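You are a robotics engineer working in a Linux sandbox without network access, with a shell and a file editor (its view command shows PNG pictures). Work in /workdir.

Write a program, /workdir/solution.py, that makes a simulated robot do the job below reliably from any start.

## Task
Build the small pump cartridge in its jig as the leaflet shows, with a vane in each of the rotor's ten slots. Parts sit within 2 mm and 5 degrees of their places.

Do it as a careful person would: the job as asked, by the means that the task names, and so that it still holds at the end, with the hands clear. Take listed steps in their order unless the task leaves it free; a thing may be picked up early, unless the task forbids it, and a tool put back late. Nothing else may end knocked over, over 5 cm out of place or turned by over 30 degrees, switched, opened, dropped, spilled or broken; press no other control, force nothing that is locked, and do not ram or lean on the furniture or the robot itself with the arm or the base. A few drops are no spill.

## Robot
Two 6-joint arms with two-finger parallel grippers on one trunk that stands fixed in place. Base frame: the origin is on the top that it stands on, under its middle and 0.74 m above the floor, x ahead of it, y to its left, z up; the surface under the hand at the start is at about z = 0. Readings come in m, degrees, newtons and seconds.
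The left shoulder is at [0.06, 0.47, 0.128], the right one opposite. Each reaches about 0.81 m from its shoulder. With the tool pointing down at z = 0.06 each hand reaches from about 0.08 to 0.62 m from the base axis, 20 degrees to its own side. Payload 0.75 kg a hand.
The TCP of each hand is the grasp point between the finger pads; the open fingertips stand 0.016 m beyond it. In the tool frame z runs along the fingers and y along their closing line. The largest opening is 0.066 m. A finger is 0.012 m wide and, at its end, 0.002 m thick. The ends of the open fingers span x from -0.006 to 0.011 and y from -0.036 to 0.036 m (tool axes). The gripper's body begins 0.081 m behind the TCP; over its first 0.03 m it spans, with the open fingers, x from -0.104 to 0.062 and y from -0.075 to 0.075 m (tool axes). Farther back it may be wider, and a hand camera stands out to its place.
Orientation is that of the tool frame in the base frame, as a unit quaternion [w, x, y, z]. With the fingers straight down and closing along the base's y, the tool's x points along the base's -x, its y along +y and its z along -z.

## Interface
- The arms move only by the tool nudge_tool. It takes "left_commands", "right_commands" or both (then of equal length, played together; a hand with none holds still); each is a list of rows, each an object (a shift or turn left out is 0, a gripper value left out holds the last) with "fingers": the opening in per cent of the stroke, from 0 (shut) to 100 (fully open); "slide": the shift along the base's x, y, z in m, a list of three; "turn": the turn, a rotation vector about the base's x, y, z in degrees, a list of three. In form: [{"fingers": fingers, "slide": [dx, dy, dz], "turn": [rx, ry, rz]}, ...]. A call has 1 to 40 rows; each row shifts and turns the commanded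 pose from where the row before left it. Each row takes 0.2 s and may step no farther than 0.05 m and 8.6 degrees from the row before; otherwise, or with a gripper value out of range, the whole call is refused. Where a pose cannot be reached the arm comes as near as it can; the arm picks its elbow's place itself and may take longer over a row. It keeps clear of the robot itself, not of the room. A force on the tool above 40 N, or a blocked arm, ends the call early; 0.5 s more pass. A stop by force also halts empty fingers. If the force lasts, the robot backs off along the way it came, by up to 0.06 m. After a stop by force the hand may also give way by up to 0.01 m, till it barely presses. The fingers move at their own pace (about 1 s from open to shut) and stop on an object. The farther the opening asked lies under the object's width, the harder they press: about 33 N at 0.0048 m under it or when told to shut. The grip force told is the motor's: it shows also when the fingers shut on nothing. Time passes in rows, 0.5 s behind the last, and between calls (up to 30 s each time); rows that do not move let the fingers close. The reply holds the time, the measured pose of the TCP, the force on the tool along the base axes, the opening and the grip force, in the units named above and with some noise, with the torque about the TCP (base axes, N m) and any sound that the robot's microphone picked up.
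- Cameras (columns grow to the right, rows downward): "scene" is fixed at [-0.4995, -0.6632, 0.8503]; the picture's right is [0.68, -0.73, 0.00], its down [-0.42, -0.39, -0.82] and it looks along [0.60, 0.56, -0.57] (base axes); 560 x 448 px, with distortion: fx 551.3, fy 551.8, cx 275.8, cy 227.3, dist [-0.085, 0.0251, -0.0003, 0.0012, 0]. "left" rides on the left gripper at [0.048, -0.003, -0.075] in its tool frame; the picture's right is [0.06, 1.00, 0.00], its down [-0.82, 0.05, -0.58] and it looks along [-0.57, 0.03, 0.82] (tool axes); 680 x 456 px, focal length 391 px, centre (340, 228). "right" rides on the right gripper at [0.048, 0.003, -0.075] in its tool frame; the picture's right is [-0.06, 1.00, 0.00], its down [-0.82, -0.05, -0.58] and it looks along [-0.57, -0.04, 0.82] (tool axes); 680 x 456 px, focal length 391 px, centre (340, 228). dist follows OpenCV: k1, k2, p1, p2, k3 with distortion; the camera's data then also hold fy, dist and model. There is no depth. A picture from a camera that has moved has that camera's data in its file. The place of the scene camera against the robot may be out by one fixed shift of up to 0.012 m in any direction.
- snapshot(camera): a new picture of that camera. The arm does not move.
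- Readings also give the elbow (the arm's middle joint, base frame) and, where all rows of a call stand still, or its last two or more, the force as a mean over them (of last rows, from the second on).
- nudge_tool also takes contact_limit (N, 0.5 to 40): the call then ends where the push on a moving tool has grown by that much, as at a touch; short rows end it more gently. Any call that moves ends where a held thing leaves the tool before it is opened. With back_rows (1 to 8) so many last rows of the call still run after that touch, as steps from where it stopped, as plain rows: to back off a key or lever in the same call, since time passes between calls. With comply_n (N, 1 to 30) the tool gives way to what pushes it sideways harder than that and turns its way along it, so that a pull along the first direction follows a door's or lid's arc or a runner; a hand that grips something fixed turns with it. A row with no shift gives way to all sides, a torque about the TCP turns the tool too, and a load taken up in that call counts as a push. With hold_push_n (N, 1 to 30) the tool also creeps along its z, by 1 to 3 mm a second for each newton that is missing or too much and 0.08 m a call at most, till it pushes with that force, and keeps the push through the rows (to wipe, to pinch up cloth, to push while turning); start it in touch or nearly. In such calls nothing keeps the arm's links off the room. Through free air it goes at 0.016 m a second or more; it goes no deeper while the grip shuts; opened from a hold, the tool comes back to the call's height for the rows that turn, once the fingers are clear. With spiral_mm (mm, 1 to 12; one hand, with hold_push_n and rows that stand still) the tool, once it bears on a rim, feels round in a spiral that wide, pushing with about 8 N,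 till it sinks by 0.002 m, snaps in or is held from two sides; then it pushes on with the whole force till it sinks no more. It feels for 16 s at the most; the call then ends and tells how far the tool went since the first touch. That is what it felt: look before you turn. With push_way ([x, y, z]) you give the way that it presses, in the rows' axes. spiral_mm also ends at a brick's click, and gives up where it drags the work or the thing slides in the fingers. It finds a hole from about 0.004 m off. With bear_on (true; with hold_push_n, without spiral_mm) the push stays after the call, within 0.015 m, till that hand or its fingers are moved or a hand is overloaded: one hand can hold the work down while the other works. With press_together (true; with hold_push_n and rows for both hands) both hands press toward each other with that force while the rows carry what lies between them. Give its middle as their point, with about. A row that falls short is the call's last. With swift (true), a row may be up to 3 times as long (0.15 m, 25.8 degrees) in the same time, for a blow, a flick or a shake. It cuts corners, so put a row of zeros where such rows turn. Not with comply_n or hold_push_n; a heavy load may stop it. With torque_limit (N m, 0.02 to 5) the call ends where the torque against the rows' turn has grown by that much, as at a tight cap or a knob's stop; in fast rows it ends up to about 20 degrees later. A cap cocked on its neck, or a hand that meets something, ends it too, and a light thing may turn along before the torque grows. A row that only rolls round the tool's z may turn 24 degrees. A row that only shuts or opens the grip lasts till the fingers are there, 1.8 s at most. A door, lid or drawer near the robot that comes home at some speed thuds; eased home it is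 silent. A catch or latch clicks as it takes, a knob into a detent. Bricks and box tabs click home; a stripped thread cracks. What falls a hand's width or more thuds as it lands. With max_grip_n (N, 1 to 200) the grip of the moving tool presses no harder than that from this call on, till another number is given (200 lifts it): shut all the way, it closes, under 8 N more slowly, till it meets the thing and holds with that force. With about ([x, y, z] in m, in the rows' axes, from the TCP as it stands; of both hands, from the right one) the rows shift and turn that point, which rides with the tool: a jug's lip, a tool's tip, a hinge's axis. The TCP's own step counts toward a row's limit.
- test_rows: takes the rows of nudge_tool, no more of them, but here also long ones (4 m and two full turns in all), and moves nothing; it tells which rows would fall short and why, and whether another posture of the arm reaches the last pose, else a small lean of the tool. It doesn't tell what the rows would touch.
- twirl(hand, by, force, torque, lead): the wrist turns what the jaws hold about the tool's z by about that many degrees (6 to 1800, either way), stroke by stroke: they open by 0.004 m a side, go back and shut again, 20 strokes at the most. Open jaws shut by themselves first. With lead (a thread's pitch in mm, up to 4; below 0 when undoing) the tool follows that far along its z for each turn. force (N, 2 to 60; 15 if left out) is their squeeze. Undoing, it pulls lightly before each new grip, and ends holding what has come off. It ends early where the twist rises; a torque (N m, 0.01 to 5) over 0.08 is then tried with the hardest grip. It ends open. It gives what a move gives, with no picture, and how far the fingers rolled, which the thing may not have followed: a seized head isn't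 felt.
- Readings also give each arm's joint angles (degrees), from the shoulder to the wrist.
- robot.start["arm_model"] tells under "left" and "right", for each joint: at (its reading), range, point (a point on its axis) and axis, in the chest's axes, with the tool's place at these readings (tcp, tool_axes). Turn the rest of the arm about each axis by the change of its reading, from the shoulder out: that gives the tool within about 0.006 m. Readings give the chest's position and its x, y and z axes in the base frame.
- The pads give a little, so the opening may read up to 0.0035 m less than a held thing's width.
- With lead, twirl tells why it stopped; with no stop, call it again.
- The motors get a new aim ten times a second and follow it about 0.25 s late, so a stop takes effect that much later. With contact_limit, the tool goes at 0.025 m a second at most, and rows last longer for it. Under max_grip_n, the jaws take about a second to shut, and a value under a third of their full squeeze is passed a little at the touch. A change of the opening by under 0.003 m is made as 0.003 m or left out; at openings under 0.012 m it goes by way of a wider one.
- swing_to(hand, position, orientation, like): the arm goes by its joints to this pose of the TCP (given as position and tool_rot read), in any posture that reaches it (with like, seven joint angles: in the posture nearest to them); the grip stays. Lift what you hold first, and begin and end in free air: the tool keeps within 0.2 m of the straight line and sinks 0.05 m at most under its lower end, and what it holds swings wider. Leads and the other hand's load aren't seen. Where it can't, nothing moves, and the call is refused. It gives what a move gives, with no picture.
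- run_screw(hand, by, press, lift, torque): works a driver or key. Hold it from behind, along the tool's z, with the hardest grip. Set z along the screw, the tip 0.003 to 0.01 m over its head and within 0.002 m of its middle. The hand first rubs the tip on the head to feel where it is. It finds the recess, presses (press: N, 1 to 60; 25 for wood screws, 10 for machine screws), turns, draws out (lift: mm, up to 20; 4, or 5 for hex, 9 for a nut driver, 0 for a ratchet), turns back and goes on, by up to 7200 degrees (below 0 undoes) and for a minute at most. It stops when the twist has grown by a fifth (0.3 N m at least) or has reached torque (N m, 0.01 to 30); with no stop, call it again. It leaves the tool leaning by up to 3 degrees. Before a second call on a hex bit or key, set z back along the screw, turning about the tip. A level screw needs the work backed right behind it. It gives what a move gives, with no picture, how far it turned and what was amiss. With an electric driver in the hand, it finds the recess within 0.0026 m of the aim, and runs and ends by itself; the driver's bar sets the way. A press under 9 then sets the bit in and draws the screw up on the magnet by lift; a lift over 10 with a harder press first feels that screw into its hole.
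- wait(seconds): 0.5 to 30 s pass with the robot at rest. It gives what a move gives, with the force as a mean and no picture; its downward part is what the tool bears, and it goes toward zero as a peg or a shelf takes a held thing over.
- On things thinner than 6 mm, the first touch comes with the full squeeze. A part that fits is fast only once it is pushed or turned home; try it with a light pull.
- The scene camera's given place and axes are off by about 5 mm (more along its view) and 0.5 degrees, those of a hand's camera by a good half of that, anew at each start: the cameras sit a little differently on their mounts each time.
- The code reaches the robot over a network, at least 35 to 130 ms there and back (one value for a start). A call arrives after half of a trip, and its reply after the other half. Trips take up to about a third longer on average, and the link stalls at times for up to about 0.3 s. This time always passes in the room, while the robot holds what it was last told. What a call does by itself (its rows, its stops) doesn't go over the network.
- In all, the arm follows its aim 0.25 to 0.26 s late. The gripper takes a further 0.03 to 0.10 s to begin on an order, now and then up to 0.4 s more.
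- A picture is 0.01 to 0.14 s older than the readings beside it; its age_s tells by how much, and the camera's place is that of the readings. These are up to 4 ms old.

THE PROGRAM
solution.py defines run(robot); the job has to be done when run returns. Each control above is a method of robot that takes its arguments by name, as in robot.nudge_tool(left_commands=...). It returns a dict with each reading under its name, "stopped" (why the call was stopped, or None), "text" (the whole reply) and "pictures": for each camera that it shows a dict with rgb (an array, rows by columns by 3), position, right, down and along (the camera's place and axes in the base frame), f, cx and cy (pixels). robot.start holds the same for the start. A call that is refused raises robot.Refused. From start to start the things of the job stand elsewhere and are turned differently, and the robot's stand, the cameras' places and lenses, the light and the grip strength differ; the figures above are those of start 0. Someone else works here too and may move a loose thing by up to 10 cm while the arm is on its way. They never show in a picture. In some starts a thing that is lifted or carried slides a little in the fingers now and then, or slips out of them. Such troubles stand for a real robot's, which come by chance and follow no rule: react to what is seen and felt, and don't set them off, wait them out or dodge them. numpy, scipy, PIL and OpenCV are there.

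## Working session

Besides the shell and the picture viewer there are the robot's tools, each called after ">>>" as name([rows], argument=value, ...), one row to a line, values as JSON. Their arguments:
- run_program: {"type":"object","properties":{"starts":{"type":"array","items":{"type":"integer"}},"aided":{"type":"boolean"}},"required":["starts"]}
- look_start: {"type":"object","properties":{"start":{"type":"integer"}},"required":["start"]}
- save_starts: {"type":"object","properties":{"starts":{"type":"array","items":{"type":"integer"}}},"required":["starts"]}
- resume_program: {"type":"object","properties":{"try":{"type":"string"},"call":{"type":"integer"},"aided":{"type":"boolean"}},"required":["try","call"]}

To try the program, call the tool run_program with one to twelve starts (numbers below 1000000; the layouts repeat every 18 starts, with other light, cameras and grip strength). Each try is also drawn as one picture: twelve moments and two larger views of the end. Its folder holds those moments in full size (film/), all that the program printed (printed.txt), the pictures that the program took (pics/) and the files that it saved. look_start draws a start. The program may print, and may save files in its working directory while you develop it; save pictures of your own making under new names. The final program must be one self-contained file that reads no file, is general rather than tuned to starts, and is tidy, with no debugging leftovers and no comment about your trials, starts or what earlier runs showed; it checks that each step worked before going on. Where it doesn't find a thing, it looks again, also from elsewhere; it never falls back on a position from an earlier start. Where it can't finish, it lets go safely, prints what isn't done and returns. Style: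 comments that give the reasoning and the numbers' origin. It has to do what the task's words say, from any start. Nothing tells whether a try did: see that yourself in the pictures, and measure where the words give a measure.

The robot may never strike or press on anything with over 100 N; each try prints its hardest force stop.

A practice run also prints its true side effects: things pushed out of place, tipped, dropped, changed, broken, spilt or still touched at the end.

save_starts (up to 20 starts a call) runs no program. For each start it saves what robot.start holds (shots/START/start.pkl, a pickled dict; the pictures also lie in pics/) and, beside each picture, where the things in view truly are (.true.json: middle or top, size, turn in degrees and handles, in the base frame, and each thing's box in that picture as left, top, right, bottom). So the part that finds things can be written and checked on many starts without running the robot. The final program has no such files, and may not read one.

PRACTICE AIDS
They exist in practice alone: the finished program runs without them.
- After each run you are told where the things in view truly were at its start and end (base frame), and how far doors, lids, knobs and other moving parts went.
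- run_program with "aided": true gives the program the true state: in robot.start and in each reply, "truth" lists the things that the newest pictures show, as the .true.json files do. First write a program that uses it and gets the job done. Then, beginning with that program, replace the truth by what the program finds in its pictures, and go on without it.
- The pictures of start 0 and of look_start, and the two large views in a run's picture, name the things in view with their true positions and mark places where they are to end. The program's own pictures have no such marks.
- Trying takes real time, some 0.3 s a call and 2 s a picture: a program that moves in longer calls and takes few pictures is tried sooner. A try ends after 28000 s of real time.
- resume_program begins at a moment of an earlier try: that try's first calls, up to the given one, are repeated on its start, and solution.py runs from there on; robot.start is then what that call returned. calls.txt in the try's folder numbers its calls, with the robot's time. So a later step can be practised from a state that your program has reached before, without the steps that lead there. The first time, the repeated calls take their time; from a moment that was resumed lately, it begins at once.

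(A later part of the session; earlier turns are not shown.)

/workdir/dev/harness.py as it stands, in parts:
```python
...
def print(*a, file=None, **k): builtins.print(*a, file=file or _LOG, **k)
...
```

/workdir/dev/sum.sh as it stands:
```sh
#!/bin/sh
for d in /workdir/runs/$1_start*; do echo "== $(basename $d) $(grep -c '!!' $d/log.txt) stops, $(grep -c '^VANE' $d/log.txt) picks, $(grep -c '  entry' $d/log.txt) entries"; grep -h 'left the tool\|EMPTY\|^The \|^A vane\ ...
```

>>> run_program(starts=[4,8,10,15,16,18,23,24,28,31,32,35])

```text
start 4: the program ran to its end; ended at 941 s after 548 calls; force stops 0; side effects: none; picture: runs/024_start4/film.png
truly, at the start (base frame, m): slotted rotor middle [0.412, -0.072, 0.017], turned -142.0 degrees; small cam ring middle [0.237, 0.174, 0.017], turned 100.0 degrees; inlet cover middle [0.396, 0.193, 0.014], turned -159.0 degrees; small vane middle [0.153, -0.16, 0.021], turned 28.0 degrees; small vane middle [0.167, -0.186, 0.021], turned 28.0 degrees; small vane middle [0.181, -0.213, 0.021], turned 28.0 degrees; small vane middle [0.195, -0.239, 0.021], turned 28.0 degrees; small vane middle [0.187, -0.142, 0.021], turned 28.0 degrees; small vane middle [0.201, -0.168, 0.021], turned 28.0 degrees; small vane middle [0.215, -0.195, 0.021], turned 28.0 degrees; small vane middle [0.229, -0.221, 0.021], turned 28.0 degrees; small vane middle [0.243, -0.248, 0.021], turned 28.0 degrees; lid middle [0.62, 0.56, 0.153], turned -80.0 degrees; penetrating oil can middle [0.62, 0.56, 0.081], turned -80.0 degrees; vane block middle [0.198, -0.204, 0.008], turned -62.0 degrees; leaflet middle [0.589, -0.092, 0.133], turned -90.0 degrees
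truly, at the end (base frame, m): small cam ring middle [0.27, -0.001, 0.049], turned 89.0 degrees; inlet cover middle [0.27, 0.0, 0.08], turned 89.0 degrees; outlet plate middle [0.27, 0.0, 0.041], turned -91.0 degrees; vane block middle [0.199, -0.202, 0.008], turned -62.0 degrees; leaflet middle [0.589, -0.092, 0.133], turned -90.0 degrees; box of nitrile gloves middle [0.62, -0.53, 0.033], turned -98.0 degrees

start 8: the program ran to its end; ended at 886 s after 537 calls; force stops 0; side effects: none; picture: runs/024_start8/film.png
truly, at the start (base frame, m): slotted rotor middle [0.301, 0.16, 0.017], turned -8.0 degrees; small cam ring middle [0.135, 0.329, 0.017], turned -84.0 degrees; inlet cover middle [0.41, 0.244, 0.014], turned -157.0 degrees; small vane middle [0.175, -0.076, 0.021], turned -32.0 degrees; small vane middle [0.159, -0.102, 0.021], turned -32.0 degrees; small vane middle [0.144, -0.127, 0.021], turned -32.0 degrees; small vane middle [0.112, -0.178, 0.021], turned -32.0 degrees; small vane middle [0.192, -0.121, 0.021], turned -32.0 degrees; small vane middle [0.176, -0.147, 0.021], turned -32.0 degrees; small vane middle [0.16, -0.173, 0.021], turned -32.0 degrees; small vane middle [0.145, -0.198, 0.021], turned -32.0 degrees; outlet plate middle [0.27, 0.05, 0.041], turned -90.0 degrees; box of nitrile gloves middle [0.62, -0.48, 0.033], turned -98.0 degrees; vane block middle [0.16, -0.137, 0.008], turned -122.0 degrees; leaflet middle [0.534, -0.099, 0.133], turned -103.0 degrees
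truly, at the end (base frame, m): small cam ring middle [0.27, 0.05, 0.049], turned 90.0 degrees; inlet cover middle [0.27, 0.05, 0.08], turned -90.0 degrees; outlet plate middle [0.27, 0.05, 0.041], turned -90.0 degrees; vane block middle [0.157, -0.141, 0.008], turned -123.0 degrees; leaflet middle [0.534, -0.099, 0.133], turned -103.0 degrees; box of nitrile gloves middle [0.62, -0.48, 0.033], turned -98.0 degrees

start 10: the program ran to its end; ended at 526 s after 315 calls; force stops 0; side effects: none; picture: runs/024_start10/film.png
truly, at the start (base frame, m): slotted rotor middle [0.317, -0.075, 0.017], turned -81.0 degrees; small cam ring middle [0.065, 0.143, 0.017], turned -80.0 degrees; inlet cover middle [0.348, 0.115, 0.014], turned 25.0 degrees; small vane middle [0.11, -0.166, 0.021], turned -20.0 degrees; small vane middle [0.09, -0.222, 0.021], turned -20.0 degrees; small vane middle [0.08, -0.251, 0.021], turned -20.0 degrees; small vane middle [0.146, -0.179, 0.021], turned -20.0 degrees; small vane middle [0.136, -0.207, 0.021], turned -20.0 degrees; small vane middle [0.126, -0.235, 0.021], turned -20.0 degrees; small vane middle [0.116, -0.263, 0.021], turned -20.0 degrees; lid middle [0.57, 0.51, 0.153], turned -80.0 degrees; penetrating oil can middle [0.57, 0.51, 0.081], turned -80.0 degrees; leaflet middle [0.515, -0.229, 0.133], turned -85.0 degrees; vane block middle [0.108, -0.229, 0.008], turned -110.0 degrees
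truly, at the end (base frame, m): slotted rotor middle [0.22, -0.05, 0.049], turned -50.0 degrees; small cam ring middle [0.22, -0.05, 0.049], turned -86.0 degrees; inlet cover middle [0.348, 0.115, 0.014], turned 25.0 degrees; small vane middle [0.11, -0.166, 0.021], turned -20.0 degrees; small vane middle [0.09, -0.222, 0.021], turned -20.0 degrees; small vane middle [0.08, -0.251, 0.021], turned -20.0 degrees; small vane middle [0.146, -0.179, 0.021], turned -20.0 degrees; small vane middle [0.136, -0.207, 0.021], turned -20.0 degrees; small vane middle [0.126, -0.235, 0.021], turned -20.0 degrees; small vane middle [0.116, -0.263, 0.021], turned -20.0 degrees; outlet plate middle [0.22, -0.05, 0.041], turned -86.0 degrees; vane block middle [0.108, -0.229, 0.008], turned -110.0 degrees; lid middle [0.57, 0.51, 0.153], turned -80.0 degrees; leaflet middle [0.515, -0.229, 0.133], turned -85.0 degrees; penetrating oil can middle [0.57, 0.51, 0.081], turned -80.0 degrees

start 15: the program ran to its end; ended at 972 s after 592 calls; force stops 0; side effects: none; picture: runs/024_start15/film.png
truly, at the start (base frame, m): slotted rotor middle [0.128, 0.049, 0.017], turned 19.0 degrees; small cam ring middle [0.226, 0.189, 0.017], turned 147.0 degrees; inlet cover middle [0.414, 0.302, 0.014], turned -167.0 degrees; small vane middle [0.335, -0.133, 0.021], turned 19.0 degrees; small vane middle [0.345, -0.161, 0.021], turned 19.0 degrees; small vane middle [0.355, -0.189, 0.021], turned 19.0 degrees; small vane middle [0.351, -0.063, 0.021], turned 19.0 degrees; small vane middle [0.361, -0.092, 0.021], turned 19.0 degrees; small vane middle [0.371, -0.12, 0.021], turned 19.0 degrees; small vane middle [0.381, -0.148, 0.021], turned 19.0 degrees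; small vane middle [0.391, -0.177, 0.021], turned 19.0 degrees; outlet plate middle [0.27, 0.05, 0.041], turned -90.0 degrees; vane block middle [0.353, -0.126, 0.008], turned -71.0 degrees; leaflet middle [0.548, -0.064, 0.133], turned -91.0 degrees; box of nitrile gloves middle [0.62, -0.48, 0.033], turned -98.0 degrees
truly, at the end (base frame, m): small cam ring middle [0.27, 0.05, 0.049], turned 90.0 degrees; inlet cover middle [0.27, 0.05, 0.08], turned 91.0 degrees; outlet plate middle [0.27, 0.05, 0.041], turned -90.0 degrees; vane block middle [0.355, -0.127, 0.008], turned -70.0 degrees; leaflet middle [0.548, -0.064, 0.133], turned -91.0 degrees; box of nitrile gloves middle [0.62, -0.48, 0.033], turned -98.0 degrees

start 16: the program ran to its end; ended at 1944 s after 1009 calls; force stops 0; side effects: none; picture: runs/024_start16/film.png
truly, at the start (base frame, m): slotted rotor middle [0.309, 0.013, 0.017], turned 10.0 degrees; small cam ring middle [0.293, 0.378, 0.017], turned -160.0 degrees; inlet cover middle [0.26, 0.134, 0.014], turned -101.0 degrees; small vane middle [0.054, -0.092, 0.021], turned 6.0 degrees; small vane middle [0.057, -0.122, 0.021], turned 6.0 degrees; small vane middle [0.06, -0.152, 0.021], turned 6.0 degrees; small vane middle [0.064, -0.182, 0.021], turned 6.0 degrees; small vane middle [0.067, -0.211, 0.021], turned 6.0 degrees; small vane middle [0.092, -0.088, 0.021], turned 6.0 degrees; small vane middle [0.095, -0.118, 0.021], turned 6.0 degrees; small vane middle [0.098, -0.148, 0.021], turned 6.0 degrees; small vane middle [0.101, -0.178, 0.021], turned 6.0 degrees; small vane middle [0.104, -0.207, 0.021], turned 6.0 degrees; lid middle [0.52, 0.56, 0.153], turned -80.0 degrees; penetrating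 oil can middle [0.52, 0.56, 0.081], turned -80.0 degrees; box of nitrile gloves middle [0.52, -0.53, 0.033], turned -98.0 degrees
truly, at the end (base frame, m): small cam ring middle [0.17, 0.0, 0.049], turned 91.0 degrees; inlet cover middle [0.17, 0.0, 0.08], turned 91.0 degrees; small vane middle [0.055, -0.095, 0.021], turned 6.0 degrees; outlet plate middle [0.17, 0.0, 0.041], turned -89.0 degrees; vane block middle [0.08, -0.153, 0.008], turned -84.0 degrees; leaflet middle [0.484, -0.061, 0.133], turned -90.0 degrees; box of nitrile gloves middle [0.52, -0.53, 0.033], turned -98.0 degrees

start 18: the program ran to its end; ended at 965 s after 556 calls; force stops 0; side effects: none; picture: runs/024_start18/film.png
truly, at the start (base frame, m): slotted rotor middle [0.333, 0.179, 0.017], turned 109.0 degrees; small cam ring middle [0.122, 0.123, 0.017], turned 135.0 degrees; inlet cover middle [0.39, 0.047, 0.014], turned 22.0 degrees; small vane middle [0.156, -0.067, 0.021], turned 19.0 degrees; small vane middle [0.166, -0.096, 0.021], turned 19.0 degrees; small vane middle [0.175, -0.124, 0.021], turned 19.0 degrees; small vane middle [0.185, -0.152, 0.021], turned 19.0 degrees; small vane middle [0.195, -0.181, 0.021], turned 19.0 degrees; small vane middle [0.192, -0.055, 0.021], turned 19.0 degrees; small vane middle [0.201, -0.083, 0.021], turned 19.0 degrees; small vane middle [0.211, -0.112, 0.021], turned 19.0 degrees; small vane middle [0.221, -0.14, 0.021], turned 19.0 degrees; small vane middle [0.231, -0.168, 0.021], turned 19.0 degrees; outlet plate middle [0.27, 0.05, 0.041], turned -90.0 degrees; leaflet middle [0.573, 0.087, 0.133], turned -91.0 degrees; vane block middle [0.193, -0.118, 0.008], turned -71.0 degrees
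truly, at the end (base frame, m): small cam ring middle [0.27, 0.05, 0.049], turned -90.0 degrees; inlet cover middle [0.27, 0.05, 0.08], turned 90.0 degrees; outlet plate middle [0.27, 0.05, 0.041], turned -90.0 degrees; vane block middle [0.197, -0.12, 0.008], turned -72.0 degrees; leaflet middle [0.573, 0.087, 0.133], turned -91.0 degrees; box of nitrile gloves middle [0.62, -0.48, 0.033], turned -98.0 degrees

start 23: the program ran to its end; ended at 947 s after 577 calls; force stops 0; side effects: none; picture: runs/024_start23/film.png
truly, at the start (base frame, m): slotted rotor middle [0.04, 0.198, 0.017], turned -147.0 degrees; small cam ring middle [0.302, 0.461, 0.017], turned -63.0 degrees; inlet cover middle [0.293, 0.291, 0.014], turned 155.0 degrees; small vane middle [0.205, -0.033, 0.021], turned 23.0 degrees; small vane middle [0.216, -0.06, 0.021], turned 23.0 degrees; small vane middle [0.228, -0.088, 0.021], turned 23.0 degrees; small vane middle [0.24, -0.116, 0.021], turned 23.0 degrees; small vane middle [0.251, -0.143, 0.021], turned 23.0 degrees; small vane middle [0.24, -0.018, 0.021], turned 23.0 degrees; small vane middle [0.251, -0.045, 0.021], turned 23.0 degrees; small vane middle [0.263, -0.073, 0.021], turned 23.0 degrees; small vane middle [0.275, -0.101, 0.021], turned 23.0 degrees; small vane middle [0.286, -0.128, 0.021], turned 23.0 degrees; outlet plate middle [0.27, 0.15, 0.041], turned -90.0 degrees; leaflet middle [0.535, 0.079, 0.133], turned -71.0 degrees; vane block middle [0.245, -0.08, 0.008], turned -67.0 degrees
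truly, at the end (base frame, m): small cam ring middle [0.27, 0.15, 0.049], turned -90.0 degrees; inlet cover middle [0.27, 0.15, 0.08], turned 90.0 degrees; outlet plate middle [0.27, 0.15, 0.041], turned -90.0 degrees; vane block middle [0.244, -0.082, 0.008], turned -67.0 degrees; leaflet middle [0.535, 0.079, 0.133], turned -71.0 degrees; box of nitrile gloves middle [0.62, -0.38, 0.033], turned -98.0 degrees

start 24: the program ran to its end; ended at 860 s after 536 calls; force stops 0; side effects: none; picture: runs/024_start24/film.png
truly, at the start (base frame, m): slotted rotor middle [0.291, 0.164, 0.017], turned -179.0 degrees; small cam ring middle [0.256, 0.321, 0.017], turned -69.0 degrees; inlet cover middle [0.421, 0.179, 0.014], turned 174.0 degrees; small vane middle [0.171, -0.055, 0.021], turned -38.0 degrees; small vane middle [0.152, -0.078, 0.021], turned -38.0 degrees; small vane middle [0.134, -0.102, 0.021], turned -38.0 degrees; small vane middle [0.115, -0.125, 0.021], turned -38.0 degrees; small vane middle [0.096, -0.149, 0.021], turned -38.0 degrees; small vane middle [0.201, -0.078, 0.021], turned -38.0 degrees; small vane middle [0.182, -0.102, 0.021], turned -38.0 degrees; small vane middle [0.163, -0.125, 0.021], turned -38.0 degrees; small vane middle [0.145, -0.149, 0.021], turned -38.0 degrees; small vane middle [0.126, -0.172, 0.021], turned -38.0 degrees; outlet plate middle [0.27, 0.05, 0.041], turned -90.0 degrees; leaflet middle [0.604, -0.055, 0.133], turned -91.0 degrees; vane block middle [0.148, -0.114, 0.008], turned -128.0 degrees
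truly, at the end (base frame, m): small cam ring middle [0.27, 0.05, 0.049], turned -90.0 degrees; inlet cover middle [0.27, 0.05, 0.08], turned -90.0 degrees; outlet plate middle [0.27, 0.05, 0.041], turned -90.0 degrees; vane block middle [0.15, -0.111, 0.008], turned -129.0 degrees; leaflet middle [0.604, -0.055, 0.133], turned -91.0 degrees; box of nitrile gloves middle [0.62, -0.48, 0.033], turned -98.0 degrees

start 28: the program ran to its end; ended at 411 s after 240 calls; force stops 0; side effects: none; picture: runs/024_start28/film.png
truly, at the start (base frame, m): slotted rotor middle [0.317, -0.075, 0.017], turned -81.0 degrees; small cam ring middle [0.065, 0.143, 0.017], turned -80.0 degrees; inlet cover middle [0.348, 0.115, 0.014], turned 25.0 degrees; lid middle [0.57, 0.51, 0.153], turned -80.0 degrees; penetrating oil can middle [0.57, 0.51, 0.081], turned -80.0 degrees; leaflet middle [0.515, -0.229, 0.133], turned -85.0 degrees; vane block middle [0.108, -0.229, 0.008], turned -110.0 degrees; outlet plate middle [0.22, -0.05, 0.041], turned -90.0 degrees; box of nitrile gloves middle [0.57, -0.58, 0.033], turned -98.0 degrees
truly, at the end (base frame, m): slotted rotor middle [0.22, -0.05, 0.049], turned -50.0 degrees; small cam ring middle [0.22, -0.05, 0.049], turned -88.0 degrees; inlet cover middle [0.348, 0.115, 0.014], turned 25.0 degrees; small vane middle [0.11, -0.166, 0.021], turned -20.0 degrees; small vane middle [0.1, -0.194, 0.021], turned -20.0 degrees; small vane middle [0.09, -0.222, 0.021], turned -20.0 degrees; small vane middle [0.08, -0.251, 0.021], turned -20.0 degrees; small vane middle [0.07, -0.279, 0.021], turned -20.0 degrees; small vane middle [0.146, -0.179, 0.021], turned -20.0 degrees; small vane middle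 [0.136, -0.207, 0.021], turned -20.0 degrees; small vane middle [0.126, -0.235, 0.021], turned -20.0 degrees; small vane middle [0.116, -0.263, 0.021], turned -20.0 degrees; small vane middle [0.106, -0.292, 0.021], turned -20.0 degrees; outlet plate middle [0.22, -0.05, 0.041], turned -88.0 degrees; vane block middle [0.108, -0.229, 0.008], turned -110.0 degrees; lid middle [0.57, 0.51, 0.153], turned -80.0 degrees

start 31: the program ran to its end; ended at 941 s after 535 calls; force stops 0; side effects: none; picture: runs/024_start31/film.png
truly, at the start (base frame, m): slotted rotor middle [0.091, 0.081, 0.017], turned -116.0 degrees; small cam ring middle [0.251, 0.24, 0.017], turned 156.0 degrees; inlet cover middle [0.457, 0.316, 0.014], turned -124.0 degrees; small vane middle [0.242, -0.114, 0.021], turned -1.0 degrees; small vane middle [0.242, -0.144, 0.021], turned -1.0 degrees; small vane middle [0.241, -0.174, 0.021], turned -1.0 degrees; small vane middle [0.241, -0.204, 0.021], turned -1.0 degrees; small vane middle [0.24, -0.234, 0.021], turned -1.0 degrees; small vane middle [0.28, -0.115, 0.021], turned -1.0 degrees; small vane middle [0.28, -0.145, 0.021], turned -1.0 degrees; small vane middle [0.279, -0.175, 0.021], turned -1.0 degrees; small vane middle [0.279, -0.205, 0.021], turned -1.0 degrees; small vane middle [0.278, -0.235, 0.021], turned -1.0 degrees; outlet plate middle [0.27, 0.05, 0.041], turned -90.0 degrees; leaflet middle [0.496, -0.128, 0.133], turned -97.0 degrees; vane block middle [0.26, -0.174, 0.008], turned -91.0 degrees
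truly, at the end (base frame, m): small cam ring middle [0.27, 0.05, 0.049], turned 90.0 degrees; inlet cover middle [0.27, 0.05, 0.08], turned 90.0 degrees; outlet plate middle [0.27, 0.05, 0.041], turned -90.0 degrees; vane block middle [0.261, -0.173, 0.008], turned -90.0 degrees; leaflet middle [0.496, -0.128, 0.133], turned -97.0 degrees; box of nitrile gloves middle [0.62, -0.48, 0.033], turned -98.0 degrees

start 32: the program ran to its end; ended at 839 s after 523 calls; force stops 0; side effects: none; picture: runs/024_start32/film.png
truly, at the start (base frame, m): slotted rotor middle [0.348, 0.165, 0.017], turned -52.0 degrees; small cam ring middle [0.33, 0.306, 0.017], turned -48.0 degrees; inlet cover middle [0.05, 0.153, 0.014], turned 161.0 degrees; small vane middle [0.229, -0.053, 0.021], turned -15.0 degrees; small vane middle [0.221, -0.082, 0.021], turned -15.0 degrees; small vane middle [0.213, -0.111, 0.021], turned -15.0 degrees; small vane middle [0.205, -0.139, 0.021], turned -15.0 degrees; small vane middle [0.198, -0.168, 0.021], turned -15.0 degrees; small vane middle [0.265, -0.062, 0.021], turned -15.0 degrees; small vane middle [0.258, -0.091, 0.021], turned -15.0 degrees; small vane middle [0.25, -0.12, 0.021], turned -15.0 degrees; small vane middle [0.242, -0.149, 0.021], turned -15.0 degrees; small vane middle [0.234, -0.178, 0.021], turned -15.0 degrees; outlet plate middle [0.22, 0.1, 0.041], turned -90.0 degrees; leaflet middle [0.554, 0.048, 0.133], turned -91.0 degrees; vane block middle [0.231, -0.115, 0.008], turned -105.0 degrees
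truly, at the end (base frame, m): small cam ring middle [0.22, 0.1, 0.049], turned -90.0 degrees; inlet cover middle [0.22, 0.1, 0.08], turned -90.0 degrees; outlet plate middle [0.22, 0.1, 0.041], turned -90.0 degrees; vane block middle [0.231, -0.117, 0.008], turned -105.0 degrees; leaflet middle [0.554, 0.048, 0.133], turned -91.0 degrees; box of nitrile gloves middle [0.57, -0.43, 0.033], turned -98.0 degrees

start 35: the program ran to its end; ended at 1512 s after 892 calls; force stops 0; side effects: none; picture: runs/024_start35/film.png
truly, at the start (base frame, m): slotted rotor middle [0.197, 0.288, 0.017], turned 168.0 degrees; small cam ring middle [0.127, 0.077, 0.017], turned 71.0 degrees; inlet cover middle [0.368, 0.197, 0.014], turned -119.0 degrees; small vane middle [0.174, -0.081, 0.021], turned 12.0 degrees; small vane middle [0.181, -0.11, 0.021], turned 12.0 degrees; small vane middle [0.187, -0.139, 0.021], turned 12.0 degrees; small vane middle [0.193, -0.169, 0.021], turned 12.0 degrees; small vane middle [0.199, -0.198, 0.021], turned 12.0 degrees; small vane middle [0.212, -0.073, 0.021], turned 12.0 degrees; small vane middle [0.218, -0.102, 0.021], turned 12.0 degrees; small vane middle [0.224, -0.132, 0.021], turned 12.0 degrees; small vane middle [0.23, -0.161, 0.021], turned 12.0 degrees; small vane middle [0.236, -0.19, 0.021], turned 12.0 degrees; outlet plate middle [0.27, 0.05, 0.041], turned -90.0 degrees; vane block middle [0.205, -0.136, 0.008], turned -78.0 degrees; leaflet middle [0.551, -0.022, 0.133], turned -87.0 degrees
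truly, at the end (base frame, m): small cam ring middle [0.27, 0.05, 0.049], turned 89.0 degrees; inlet cover middle [0.27, 0.05, 0.08], turned -91.0 degrees; outlet plate middle [0.27, 0.05, 0.041], turned -91.0 degrees; vane block middle [0.206, -0.138, 0.008], turned -78.0 degrees; leaflet middle [0.551, -0.022, 0.133], turned -87.0 degrees; lid middle [0.62, 0.61, 0.153], turned -80.0 degrees
```

```bash
cd /workdir; dev/sum.sh 024; for s in 10 28; do tail -22 runs/024_start$s/log.txt | cut -c1-170 | grep -v '\^\^\|~~'; done
```

```text
== 024_start10 0 stops, 0 picks, 5 entries
 1 The ring: it does not go in.
 1 STATION 26.291529266302867 right -100 1
 1 <run_path>.Trouble: the rotor's slots cannot be made out
== 024_start15 0 stops, 10 picks, 16 entries
 1 STATION 22.902581938998043 right -110 1
 1 EMPTY []
 1 DONE time 971.8 25.545904125
== 024_start16 0 stops, 9 picks, 15 entries
 1 STATION 44.224441398329795 right -90 1
21 A vane: no arm reaches both the vanes and the jig.
 1 EMPTY [np.float64(324.0)]
 1 The cover: it is no longer where it was.
 1 DONE time 1943.9 55.0629259
== 024_start18 0 stops, 10 picks, 13 entries
 1 STATION 27.837272812946498 right -90 -1
 1 EMPTY []
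 1 The cover: it is no longer where it was.
 1 DONE time 964.8 28.809259274
== 024_start23 1 stops, 10 picks, 14 entries
 1 STATION 35.757577065613866 right -110 1
 1 STATION 22.813663644132397 right -100 1
 1 EMPTY []
 1 DONE time 946.6 28.563338534
== 024_start24 0 stops, 10 picks, 15 entries
 1 STATION 26.875910871074364 right -110 1
 1 EMPTY []
 1 DONE time 859.8 22.325399692
== 024_start28 0 stops, 0 picks, 3 entries
 1 STATION 25.757959489639042 right -100 1
 1 <run_path>.Trouble: the rotor's slots cannot be made out
== 024_start31 0 stops, 10 picks, 13 entries
 1 STATION 24.402212451298276 right -110 1
 1 EMPTY []
 1 DONE time 940.8 24.118486872
== 024_start32 0 stops, 10 picks, 14 entries
 1 STATION 29.81840629500341 right -90 1
 1 EMPTY []
 1 DONE time 839.0 22.675656768
== 024_start35 1 stops, 10 picks, 14 entries
 1 STATION 26.46081605331661 right -110 1
 1 EMPTY []
 1 The cover: the fingers shut to 0.0 mm instead of 36.6 mm.
 1  !! t954.3 left stopped in row 3 (left hand): the held thing left the tool; the commanded pose is now the measured one {} (255.4 37.5 154.8)
 1 The cover: it slipped out of the fingers.
 2 The cover: cannot find the cover.
 1 DONE time 1512.3 47.246907319
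== 024_start4 0 stops, 10 picks, 15 entries
 1 STATION 23.464183301436194 right -90 -1
 1 EMPTY []
 1 DONE time 940.8 28.472959588
== 024_start8 12 stops, 10 picks, 13 entries
 1 The ring: the fingers do not get down beside it.
 1 STATION 26.892570973184394 right -110 1
 1 EMPTY []
 1 DONE time 886.3 26.317154838
 v48 find jig (201.5 -55.2 -1.8 y2.4 t0.8) sc 0.56 n344
STATE ringed time 472.9
STATION 26.291529266302867 right -100 1
 v49 fit jig (201.6 -56.0 -1.5 y5.3 t0.3) sc 0.08 n325
 v49 find jig (212.2 -41.8 -0.8 y7.7 t0.5) sc 0.14 n356
 v50 fit jig (202.7 -57.0 -10.1 y7.9 t1.3) sc 0.07 n366
 v50 find jig (209.1 -54.7 -2.3 y3.6 t0.9) sc 0.08 n341
 v51 fit jig (205.9 -55.3 -1.3 y0.9 t0.7) sc 0.07 n384
 v51 find jig (211.4 -45.4 -0.8 y5.3 t0.7) sc 0.11 n398
 v52 fit jig (203.7 -56.6 -7.3 y7.3 t0.4) sc 0.09 n347
 v52 find jig (213.4 -41.3 -2.3 y2.9 t0.1) sc 0.11 n316
Traceback (most recent call last):
  File "solution.py", line 1492, in run
    b.fit_vanes();b.active.play([]);save_state(b,'vaned')
  File "solution.py", line 1403, in fit_vanes
    self.count_slots(station.arm)
  File "solution.py", line 1269, in count_slots
    raise Trouble("the rotor's slots cannot be made out")
<run_path>.Trouble: the rotor's slots cannot be made out

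 v41 fit jig (202.9 -54.5 -0.7 y0.9 t0.8) sc 0.69 n376
STATE ringed time 354.9
STATION 25.757959489639042 right -100 1
 v42 fit jig (201.9 -55.9 -0.0 y5.6 t0.0) sc 0.08 n316
 v42 find jig (214.5 -42.6 -1.4 y-3.9 t0.1) sc 0.11 n362
 v43 fit jig (205.3 -56.7 -8.6 y1.0 t2.0) sc 0.08 n363
 v43 find jig (224.8 -46.9 -1.1 y-3.1 t0.3) sc 0.31 n231
 v44 fit jig (205.3 -56.5 -0.9 y-1.2 t0.9) sc 0.06 n383
 v44 find jig (212.6 -43.0 1.4 y-0.3 t0.6) sc 0.10 n376
 v45 fit jig (203.5 -55.5 -8.6 y4.4 t0.1) sc 0.06 n339
 v45 find jig (221.1 -62.6 -0.8 y5.8 t0.4) sc 0.10 n373
Traceback (most recent call last):
  File "solution.py", line 1492, in run
    b.fit_vanes();b.active.play([]);save_state(b,'vaned')
  File "solution.py", line 1403, in fit_vanes
    self.count_slots(station.arm)
  File "solution.py", line 1269, in count_slots
    raise Trouble("the rotor's slots cannot be made out")
<run_path>.Trouble: the rotor's slots cannot be made out
```

```bash
cd /workdir && awk '/^EMPTY/{c++} c==1' runs/024_start35/log.txt | cut -c1-120 | awk 'NR<32 || /sc 0.[5-9]/ || !/ find /' | head -80
```

```text
EMPTY []
STATE vaned time 849.7
 v69 find cover (369.7 193.1 2.6 y-29.5 t0.3) sc 0.75 n311
 v69 find jig (371.1 193.4 -2.9 y21.3 t0.5) sc 0.12 n411
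 v69 find ring (360.5 197.6 3.4 y60.5 t0.1) sc 0.19 n287
PLAN cover 14.375598812399783 left 180 lean 0.0
 v70 find cover (369.9 192.8 2.3 y-29.5 t0.4) sc 0.72 n246
at grasp [ 0.53  0.8   0.45  0.07 -0.11 -0.14]
The cover: the fingers shut to 0.0 mm instead of 36.6 mm.
 v71 find cover (312.6 198.6 2.8 y-29.8 t0.1) sc 0.64 n321
 v71 find jig (322.8 198.5 -3.6 y-75.3 t0.4) sc 0.17 n426
 v71 find ring (328.0 195.3 2.7 y60.0 t0.2) sc 0.20 n311
PLAN cover 6.230591120555022 left 360 lean 0.0
 v72 find cover (312.8 198.4 2.2 y-29.9 t0.5) sc 0.67 n262
at grasp [-0.58 -0.65 -0.89 -0.25  0.28 -0.09]
 v74 fit cover (280.4 85.9 112.2 y-2.4 t1.7) sc 0.60 n189
held [ 0.11 -0.71 -1.14 -0.39  0.41  0.06]
 v74 fit jig (271.1 46.2 1.2 y-2.7 t0.0) sc 0.51 n62
 v74 find jig (268.6 44.8 -2.1 y-3.8 t0.6) sc 0.68 n62
 v75 fit cover (268.5 43.1 82.7 y-4.0 t0.7) sc 0.61 n188
held [ 0.34  0.32  0.59  0.31 -0.28  0.04]
  entry [ 0.26  0.45  3.68 -0.02  0.07  0.27]
  feel [0. 0.] [ 0.87  0.28  2.66 -0.58 -0.42 -0.16] [-1.   2.  14.4]
  feel [0. 0.] [ 0.93  0.28  2.66 -0.58 -0.54 -0.17] [-2.1  4.6 13.3]
  feel [0. 0.] [ 0.93  0.28  2.66 -0.58 -0.54 -0.16] [ 0.4  2.6 15.5]
  feel [1.5 0. ] [ 1.05  0.26  2.6  -0.8  -0.77 -0.15] [-1.3  5.2 13.5]
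  feel [1.5 0. ] [ 1.33 -0.25  2.59 -0.69 -0.65 -0.16] [-6.8 14.1 11.5]
  feel [1.5 0. ] [ 1.33 -0.25  2.59 -0.69 -0.65 -0.16] [-6.8 14.1 11.5]
  feel [0.75 1.3 ] [ 1.33 -0.25  2.59 -0.69 -0.65 -0.16] [-6.8 14.1 11.5]
  feel [0.75 1.3 ] [ 1.48 -0.36  2.58 -1.24 -1.13 -0.25] [-0.5  1.7 15.3]
  feel [0.75 1.3 ] [ 1.6  -0.4   2.55 -1.68 -1.49 -0.12] [-0.6 -0.3 14.4]
  feel [-0.75  1.3 ] [ 1.61 -0.3   2.55 -1.68 -1.5  -0.12] [ 0.1 -0.4 13.6]
  feel [-0.75  1.3 ] [ 1.63 -0.29  2.51 -2.02 -1.74 -0.22] [ 1.6 -1.6 12.9]
  feel [-0.75  1.3 ] [ 1.69 -0.28  2.56 -2.35 -1.87 -0.32] [ 1.4 -1.8 12.5]
  feel [-1.5  0. ] [ 1.65 -0.24  2.48 -2.46 -1.99 -0.32] [ 2.7 -3.1 11.9]
  feel [-1.5  0. ] [ 1.52 -0.22  2.4  -2.57 -2.11 -0.31] [ 4.1 -2.4 11.5]
  feel [-1.5  0. ] [ 1.33  0.    2.21 -2.69 -2.11 -0.3 ] [ 4.  -3.1 10.7]
  feel [-0.75 -1.3 ] [ 1.32  0.1   2.21 -2.69 -2.11 -0.3 ] [ 3.2 -3.1 10.5]
  feel [-0.75 -1.3 ] [-0.1   1.04 -0.25 -2.46 -1.98 -0.07] [ 2.6 -0.8  7.8]
  feel [-0.75 -1.3 ] [-0.25  1.01 -0.36 -1.78 -1.72  0.03] [-2.5 11.3  4.1]
  feel [ 0.75 -1.3 ] [-0.42  1.23 -0.35 -1.22 -1.46  0.12] [-2.6 11.4  5.4]
  feel [ 0.75 -1.3 ] [-0.36  1.19 -0.37 -1.1  -1.57  0.12] [-2.4 10.7  5.6]
  feel [ 0.75 -1.3 ] [-0.54  1.18 -0.47 -0.42 -1.3   0.22] [-4.2 15.5  7.1]
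 !! t954.3 left stopped in row 3 (left hand): the held thing left the tool; the commanded pose is now the measured one {
The cover: it slipped out of the fingers.
 v76 find cover (268.9 45.0 70.6 y-3.9 t3.5) sc 0.55 n315
SEATED cover (0.3 0.3 72.7 y-0.2 t3.5) 0.5515811082224535
  sink 14.5 14.5 (262.9 31.7 118.7) [ 1.9 -1.3  2.9]
  sink 11.1 0.5 (263.0 29.5 115.3) [-0.3  0.  19. ]
  sink 11.1 -2.9 (263.0 29.5 115.3) [-1.3  0.6 20.2]
 v77 find cover (269.4 45.5 72.8 y-3.9 t6.5) sc 0.72 n299
SEATED cover (0.7 0.8 74.9 y-0.2 t6.5) 0.717324366110886
  sink 17.1 17.1 (270.4 57.8 121.2) [ 0.1 -0.9  2.9]
  sink 13.1 3.1 (270.4 57.8 117.3) [-0.6  1.1 16.6]
  sink 13.2 -0.9 (270.3 57.8 117.4) [-2.2  3.1 20.6]
SEATED cover (1.9 -1.2 73.2 y-1.2 t4.2) 0.42386169634967225
  sink 14.5 14.5 (268.8 58.8 119.0) [-0.3 -1.   3.4]
  sink 15.0 0.5 (268.8 57.6 119.4) [-6.3 10.1 26.2]
 v79 find cover (269.5 43.0 73.1 y-5.4 t5.2) sc 0.51 n290
SEATED cover (1.0 -1.7 75.2 y-1.7 t5.2) 0.5111183570416299
  sink 15.9 15.9 (270.1 57.3 120.4) [1.  0.4 2.5]
  sink 15.8 1.9 (270.3 57.1 120.3) [-2.8  7.4 22.4]
SEATED cover (4.8 -2.4 72.3 y-0.6 t3.9) 0.4650147221267903
  sink 15.2 15.2 (273.0 55.2 119.7) [4.6 8.8 5.2]
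  sink 14.8 1.2 (272.9 56.0 119.3) [ 4.2  8.2 13.2]
 v114 find cover (274.4 41.9 73.5 y-3.5 t4.8) sc 0.68 n317
SEATED cover (6.0 -2.5 75.6 y0.3 t4.8) 0.6774741149376845
  sink 15.1 15.1 (272.8 54.6 119.5) [ -3.7 -11.5  -1. ]
  sink 9.2 1.1 (272.6 59.1 113.6) [ 2.2  5.  10.6]
  sink 9.0 -4.8 (273.0 60.0 113.5) [ 0.4  2.4 13.5]
 v115 find cover (273.7 44.2 68.5 y-1.6 t0.6) sc 0.73 n310
SEATED cover (5.2 -0.2 70.6 y2.2 t0.6) 0.7293858813082907
  sink 13.1 13.1 (274.3 55.9 117.6) [-4.3 -9.2 -0.8]
  sink 9.2 0.0 (275.3 59.2 113.7) [0.8 3.5 8.9]
  sink 9.0 -4.8 (275.6 60.0 113.5) [ 0.3  2.4 14.4]
 v116 find cover (273.4 46.0 67.4 y-1.8 t0.4) sc 0.60 n301
SEATED cover (4.7 1.6 69.5 y1.9 t0.4) 0.6027998954328132
  sink 9.5 9.5 (274.4 30.4 114.0) [4.3 7.8 2.6]
  sink 9.6 0.0 (275.0 31.1 114.1) [ 2.9  3.9 10.9]
  sink 9.5 -4.4 (275.0 31.0 114.0) [ 1.7  2.9 13.3]
```

View /workdir/runs/024_start35/film.png

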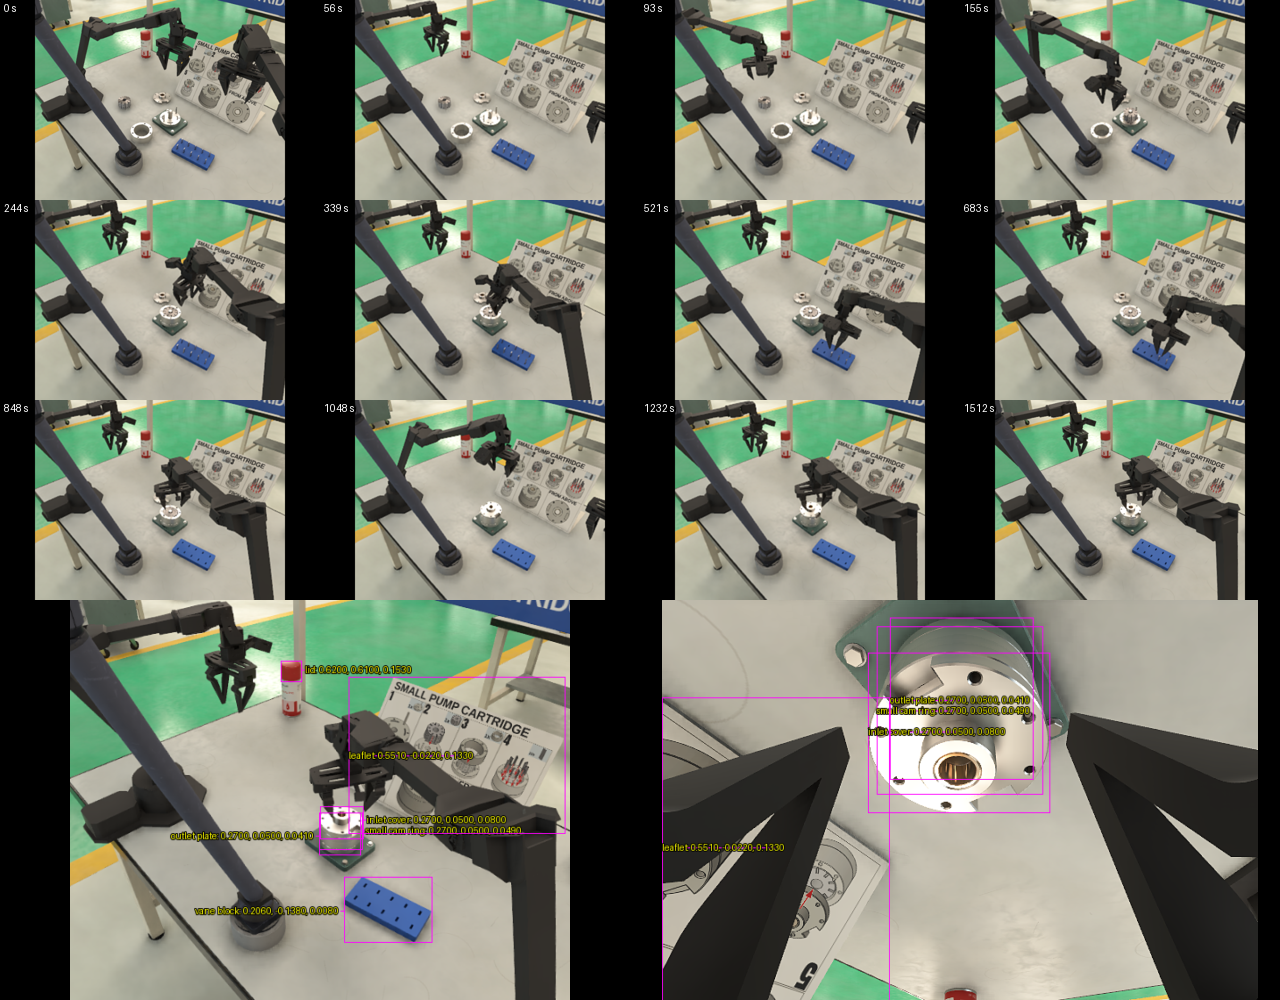

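```bash
cd /workdir && cat > dev/stat.py <<'E'
import glob,re,sys,numpy as np,collections
C=collections.Counter();H=[]
for f in sorted(sum([glob.glob(f'/workdir/runs/{r}_start*/log.txt') for r in sys.argv[1:]],[])):
    t=open(f).read();name=f.split('/')[3]
    for blk in t.split('\nVANE')[1:]:
        blk=blk.split('EMPTY')[0];n=blk.count('  entry');C[n]+=1
        if n>2: print(name,'vane entries',n)
    for blk in t.split('\nPLAN')[1:]:
        blk=blk.split('STATION')[0];e=blk.split('  entry')[1:]
        if not e: continue
        h=np.array([np.array(x.split(),float) for x in re.findall(r'held \[(.*?)\]',blk)])
        j=re.findall(r'(?:fit|find) jig .*? n(\d+)',e and blk.split('  entry')[0].split('at grasp')[-1])
        H.append((name,blk.split()[0],[x.count('feel') for x in e],'n',j,abs(h[:,:3]).max().round(1),abs(h[:,3:]).max().round(1)))
print('vane entries',sorted(C.items()))
for k in('rotor','ring','cover'): print(k,sorted(sum(h[2]) for h in H if h[1]==k))
for h in H:
    if sum(h[2])>6 or h[5]>3 or h[6]>4: print(*h)
E
python3 dev/stat.py 024; awk '/^PLAN ring/{c++} c==1' runs/024_start28/log.txt | cut -c1-110 | head -32
```

```text
vane entries [(1, 92), (2, 7)]
rotor [1, 1, 1, 1, 1, 1, 1, 1, 1, 2, 2, 5]
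ring [1, 1, 1, 1, 1, 1, 1, 2, 2, 3, 4, 12, 30]
cover [1, 1, 1, 1, 1, 2, 2, 9, 21, 43]
024_start10 ring [8, 1, 21] n ['95'] 5.8 5.4
024_start10 ring [1] n ['250', '185'] 3.8 5.1
024_start15 cover [21, 21, 1] n ['101', '90'] 3.5 4.7
024_start16 cover [1] n ['97', '106'] 3.8 3.4
024_start18 ring [1] n ['220', '182'] 3.1 3.0
024_start23 ring [1] n ['212', '135'] 2.2 4.8
024_start24 cover [2] n ['62'] 6.2 3.8
024_start28 ring [11, 1] n ['79'] 0.6 1.3
024_start32 cover [9] n ['97', '97'] 0.6 1.0
024_start35 cover [21] n ['62', '62'] 1.1 0.4
PLAN ring 58.949769303164736 left 0 lean 32.0
 v31 find ring (49.7 137.0 0.7 y8.3 t0.5) sc 0.62 n187
at grasp [0.42 0.27 1.2  0.07 0.18 0.15]
 v33 fit ring (226.7 -21.5 101.2 y-1.0 t0.5) sc 0.54 n159
 v33 fit ring (227.9 -20.7 101.5 y-0.1 t4.0) sc 0.25 n153
 v33 fit ring (226.5 -21.6 101.1 y-1.0 t0.5) sc 0.53 n159
 v33 fit ring (237.3 -17.2 103.2 y3.0 t12.1) sc 0.14 n136
 v33 fit ring (222.3 -22.3 101.8 y-4.2 t6.2) sc 0.19 n165
 v33 fit ring (226.4 -21.3 100.9 y-1.1 t1.2) sc 0.44 n158
 v33 fit ring (226.5 -21.1 100.1 y-0.6 t0.9) sc 0.42 n162
 v33 fit ring (228.0 -20.2 99.9 y0.9 t6.7) sc 0.15 n157
 v33 fit ring (238.1 -21.2 99.3 y2.7 t13.5) sc 0.09 n142
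 v33 fit ring (221.2 -23.0 100.0 y1.4 t13.6) sc 0.14 n164
 v33 fit ring (225.2 -23.0 93.4 y-1.6 t4.9) sc 0.12 n176
 v33 fit ring (231.1 -20.8 95.4 y0.0 t7.0) sc 0.22 n165
 v33 fit ring (224.9 -19.9 97.8 y2.0 t8.4) sc 0.12 n167
 v33 fit ring (231.2 -23.1 94.8 y-0.5 t9.1) sc 0.15 n162
 v33 fit ring (223.6 -21.1 97.9 y2.4 t11.4) sc 0.11 n163
held [-0.48  0.57 -0.56  1.08 -0.01 -0.34]
 v34 fit ring (203.3 -54.4 81.7 y-1.0 t0.2) sc 0.57 n159
held [ 0.15  0.05 -0.1   0.1  -0.13  0.09]
 v35 fit ring (244.1 -33.8 109.8 y-1.1 t0.7) sc 0.56 n159
held [ 0.05  0.02  0.02 -0.01 -0.02  0.04]
 v36 fit ring (203.1 -54.0 83.2 y-1.2 t0.1) sc 0.56 n161
held [-0.06 -0.03 -0.06  0.03  0.03  0.04]
 v37 fit ring (239.6 6.0 112.7 y-1.4 t0.2) sc 0.56 n159
held [ 0.04  0.18  0.02  0.15  0.04 -0.06]
 v37 fit jig (201.3 -57.4 -0.9 y-1.5 t0.4) sc 0.57 n79
 v38 fit ring (198.7 -54.0 81.3 y-1.4 t0.7) sc 0.57 n160
held [-0.01 -0.06 -0.2   0.07 -0.08  0.09]
  entry [ 0.22 -0.08  0.17  0.02 -0.04  0.19]
  feel [0. 0.] [ 1.24 -0.02 -1.09 -0.68  0.2  -0.21] [4.  0.9 5.8]
```

```bash
cd /workdir && for s in 15 32 24 4 8 18 23 31; do echo "-- $s"; awk '/^STATE vaned/{c++} c==1' runs/024_start$s/log.txt | awk '/at grasp/{g=1} g' | awk '/feel/{last=$0;n++;next} last{print n,last;last="";n=0} 1' | grep -v 'sink\|cover (\|grasp\|entry\|DONE\|held\|PLAN\|ring (' | cut -c1-90; grep -B3 '^SEATED ring' runs/024_start$s/log.txt | grep 'find ring' | tail -1; grep -A1 '^SEATED ring' runs/024_start$s/log.txt | tail -1; done
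```

```text
-- 15
 v72 fit jig (280.6 41.8 -0.4 y-0.9 t0.1) sc 0.08 n101
 v72 find jig (271.7 44.0 -1.3 y-0.7 t0.8) sc 0.71 n90
21   feel [ 0.75 -1.3 ] [1.57 0.27 0.43 4.17 0.81 0.27] [ 2.7 -9.7  7.8]
 v74 fit jig (268.5 47.5 -1.3 y-0.7 t0.1) sc 0.58 n108
21   feel [ 0.75 -1.3 ] [-1.68 -1.73  0.54  2.79  0.95  0.47] [  5.  -10.8   5.5]
 v76 fit jig (270.0 47.9 2.8 y-0.1 t0.5) sc 0.72 n137
1   feel [0. 0.] [-0.53  0.06 -6.63  0.53  0.08 -0.27] [ 0.7 -0.8 -1.9]
 v78 fit jig (270.6 48.9 1.8 y-0.3 t0.4) sc 0.69 n340
 v26 find ring (271.3 48.4 34.4 y-0.2 t1.7) sc 0.55 n293
 v26 fit jig (272.0 48.9 2.4 y-0.3 t1.3) sc 0.54 n352
-- 32
 v67 fit jig (222.9 97.2 -0.4 y0.5 t0.2) sc 0.55 n97
 v67 find jig (223.3 97.8 0.3 y0.4 t0.4) sc 0.56 n97
9   feel [0.75 1.3 ] [ 0.03 -1.71 -4.62  3.36  1.55  0.9 ] [ 1.5  1.3 -1.5]
 v69 fit jig (222.9 100.1 1.3 y-0.6 t0.5) sc 0.69 n338
 v20 find ring (223.3 99.0 34.1 y0.3 t1.1) sc 0.55 n290
 v20 fit jig (223.3 99.7 1.8 y0.4 t0.6) sc 0.55 n341
-- 24
 v72 fit jig (274.1 49.9 0.9 y-0.8 t0.1) sc 0.66 n62
2   feel [0. 0.] [ 0.44  1.62 -8.64  1.07  0.54 -0.51] [ 2.5 -4.9  6.1]
 v74 fit jig (272.9 50.3 2.2 y-0.8 t0.5) sc 0.66 n356
 v26 find ring (272.7 49.9 34.2 y-0.5 t0.8) sc 0.64 n280
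 v26 fit jig (272.5 50.3 2.1 y-0.1 t0.9) sc 0.58 n334
-- 4
 v76 fit jig (264.5 -4.5 0.5 y-1.3 t0.3) sc 0.13 n104
 v76 find jig (269.6 -2.1 2.2 y-2.4 t0.3) sc 0.62 n109
1   feel [0. 0.] [ 0.32  0.63 -7.23  0.44 -0.02  0.09] [ 0.4 -1.3 -2.1]
 v78 fit jig (270.6 -2.0 0.4 y-2.0 t0.3) sc 0.65 n354
 v37 find ring (270.5 -2.4 32.0 y-2.0 t0.7) sc 0.64 n284
 v37 fit jig (270.5 -2.4 0.0 y-1.6 t0.3) sc 0.64 n334
-- 8
 v72 fit jig (260.1 53.5 -0.1 y-2.5 t0.2) sc 0.11 n124
 v72 find jig (276.7 54.3 0.6 y0.6 t0.1) sc 0.74 n127
1   feel [0. 0.] [-0.33  0.9  -6.42 -0.03  0.14  0.05] [-0.4  0.7 -1.1]
 v74 fit jig (276.3 56.1 1.5 y0.8 t0.1) sc 0.61 n344
 v28 find ring (275.8 56.6 33.5 y1.1 t0.8) sc 0.63 n289
 v28 fit jig (275.8 56.7 1.4 y0.7 t0.4) sc 0.63 n338
-- 18
 v72 fit jig (280.7 49.6 0.4 y0.1 t0.5) sc 0.68 n131
1   feel [0. 0.] [-1.01 -0.02 -6.38  0.05  0.41  0.21] [ 0.4  0.1 -3. ]
 v74 fit jig (281.4 52.0 1.3 y1.0 t1.0) sc 0.66 n363
 v26 find ring (280.8 50.3 33.1 y0.9 t0.7) sc 0.69 n292
 v26 fit jig (281.3 50.8 1.3 y0.7 t0.9) sc 0.67 n363
-- 23
 v85 fit jig (268.5 152.1 3.8 y0.3 t0.1) sc 0.09 n96
 v85 find jig (276.5 151.9 1.4 y-0.7 t0.2) sc 0.63 n114
1   feel [0. 0.] [ 0.11 -0.34 -7.15 -0.32 -0.21 -0.19] [ 1.2 -2.4 -2.4]
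 v87 fit jig (275.6 153.3 2.3 y0.5 t0.9) sc 0.65 n374
 v20 find ring (277.9 152.2 34.4 y-0.4 t1.5) sc 0.59 n292
 v20 fit jig (278.8 152.2 2.5 y-0.3 t1.5) sc 0.60 n352
-- 31
 v70 fit jig (264.8 47.5 -5.2 y-0.8 t0.3) sc 0.54 n117
 v70 find jig (259.5 50.0 2.2 y-0.1 t0.9) sc 0.61 n112
2   feel [0. 0.] [-0.74  1.1  -9.92  1.14  0.08  0.59] [ 4.  -7.8  5.2]
 v72 fit jig (260.8 50.3 1.2 y-0.6 t0.6) sc 0.54 n373
 v72 find jig (260.9 50.4 1.2 y-0.6 t0.6) sc 0.54 n371
 v26 find ring (263.0 50.7 34.0 y-0.8 t2.5) sc 0.55 n296
 v26 fit jig (262.6 50.6 1.4 y-0.5 t0.8) sc 0.56 n335
```

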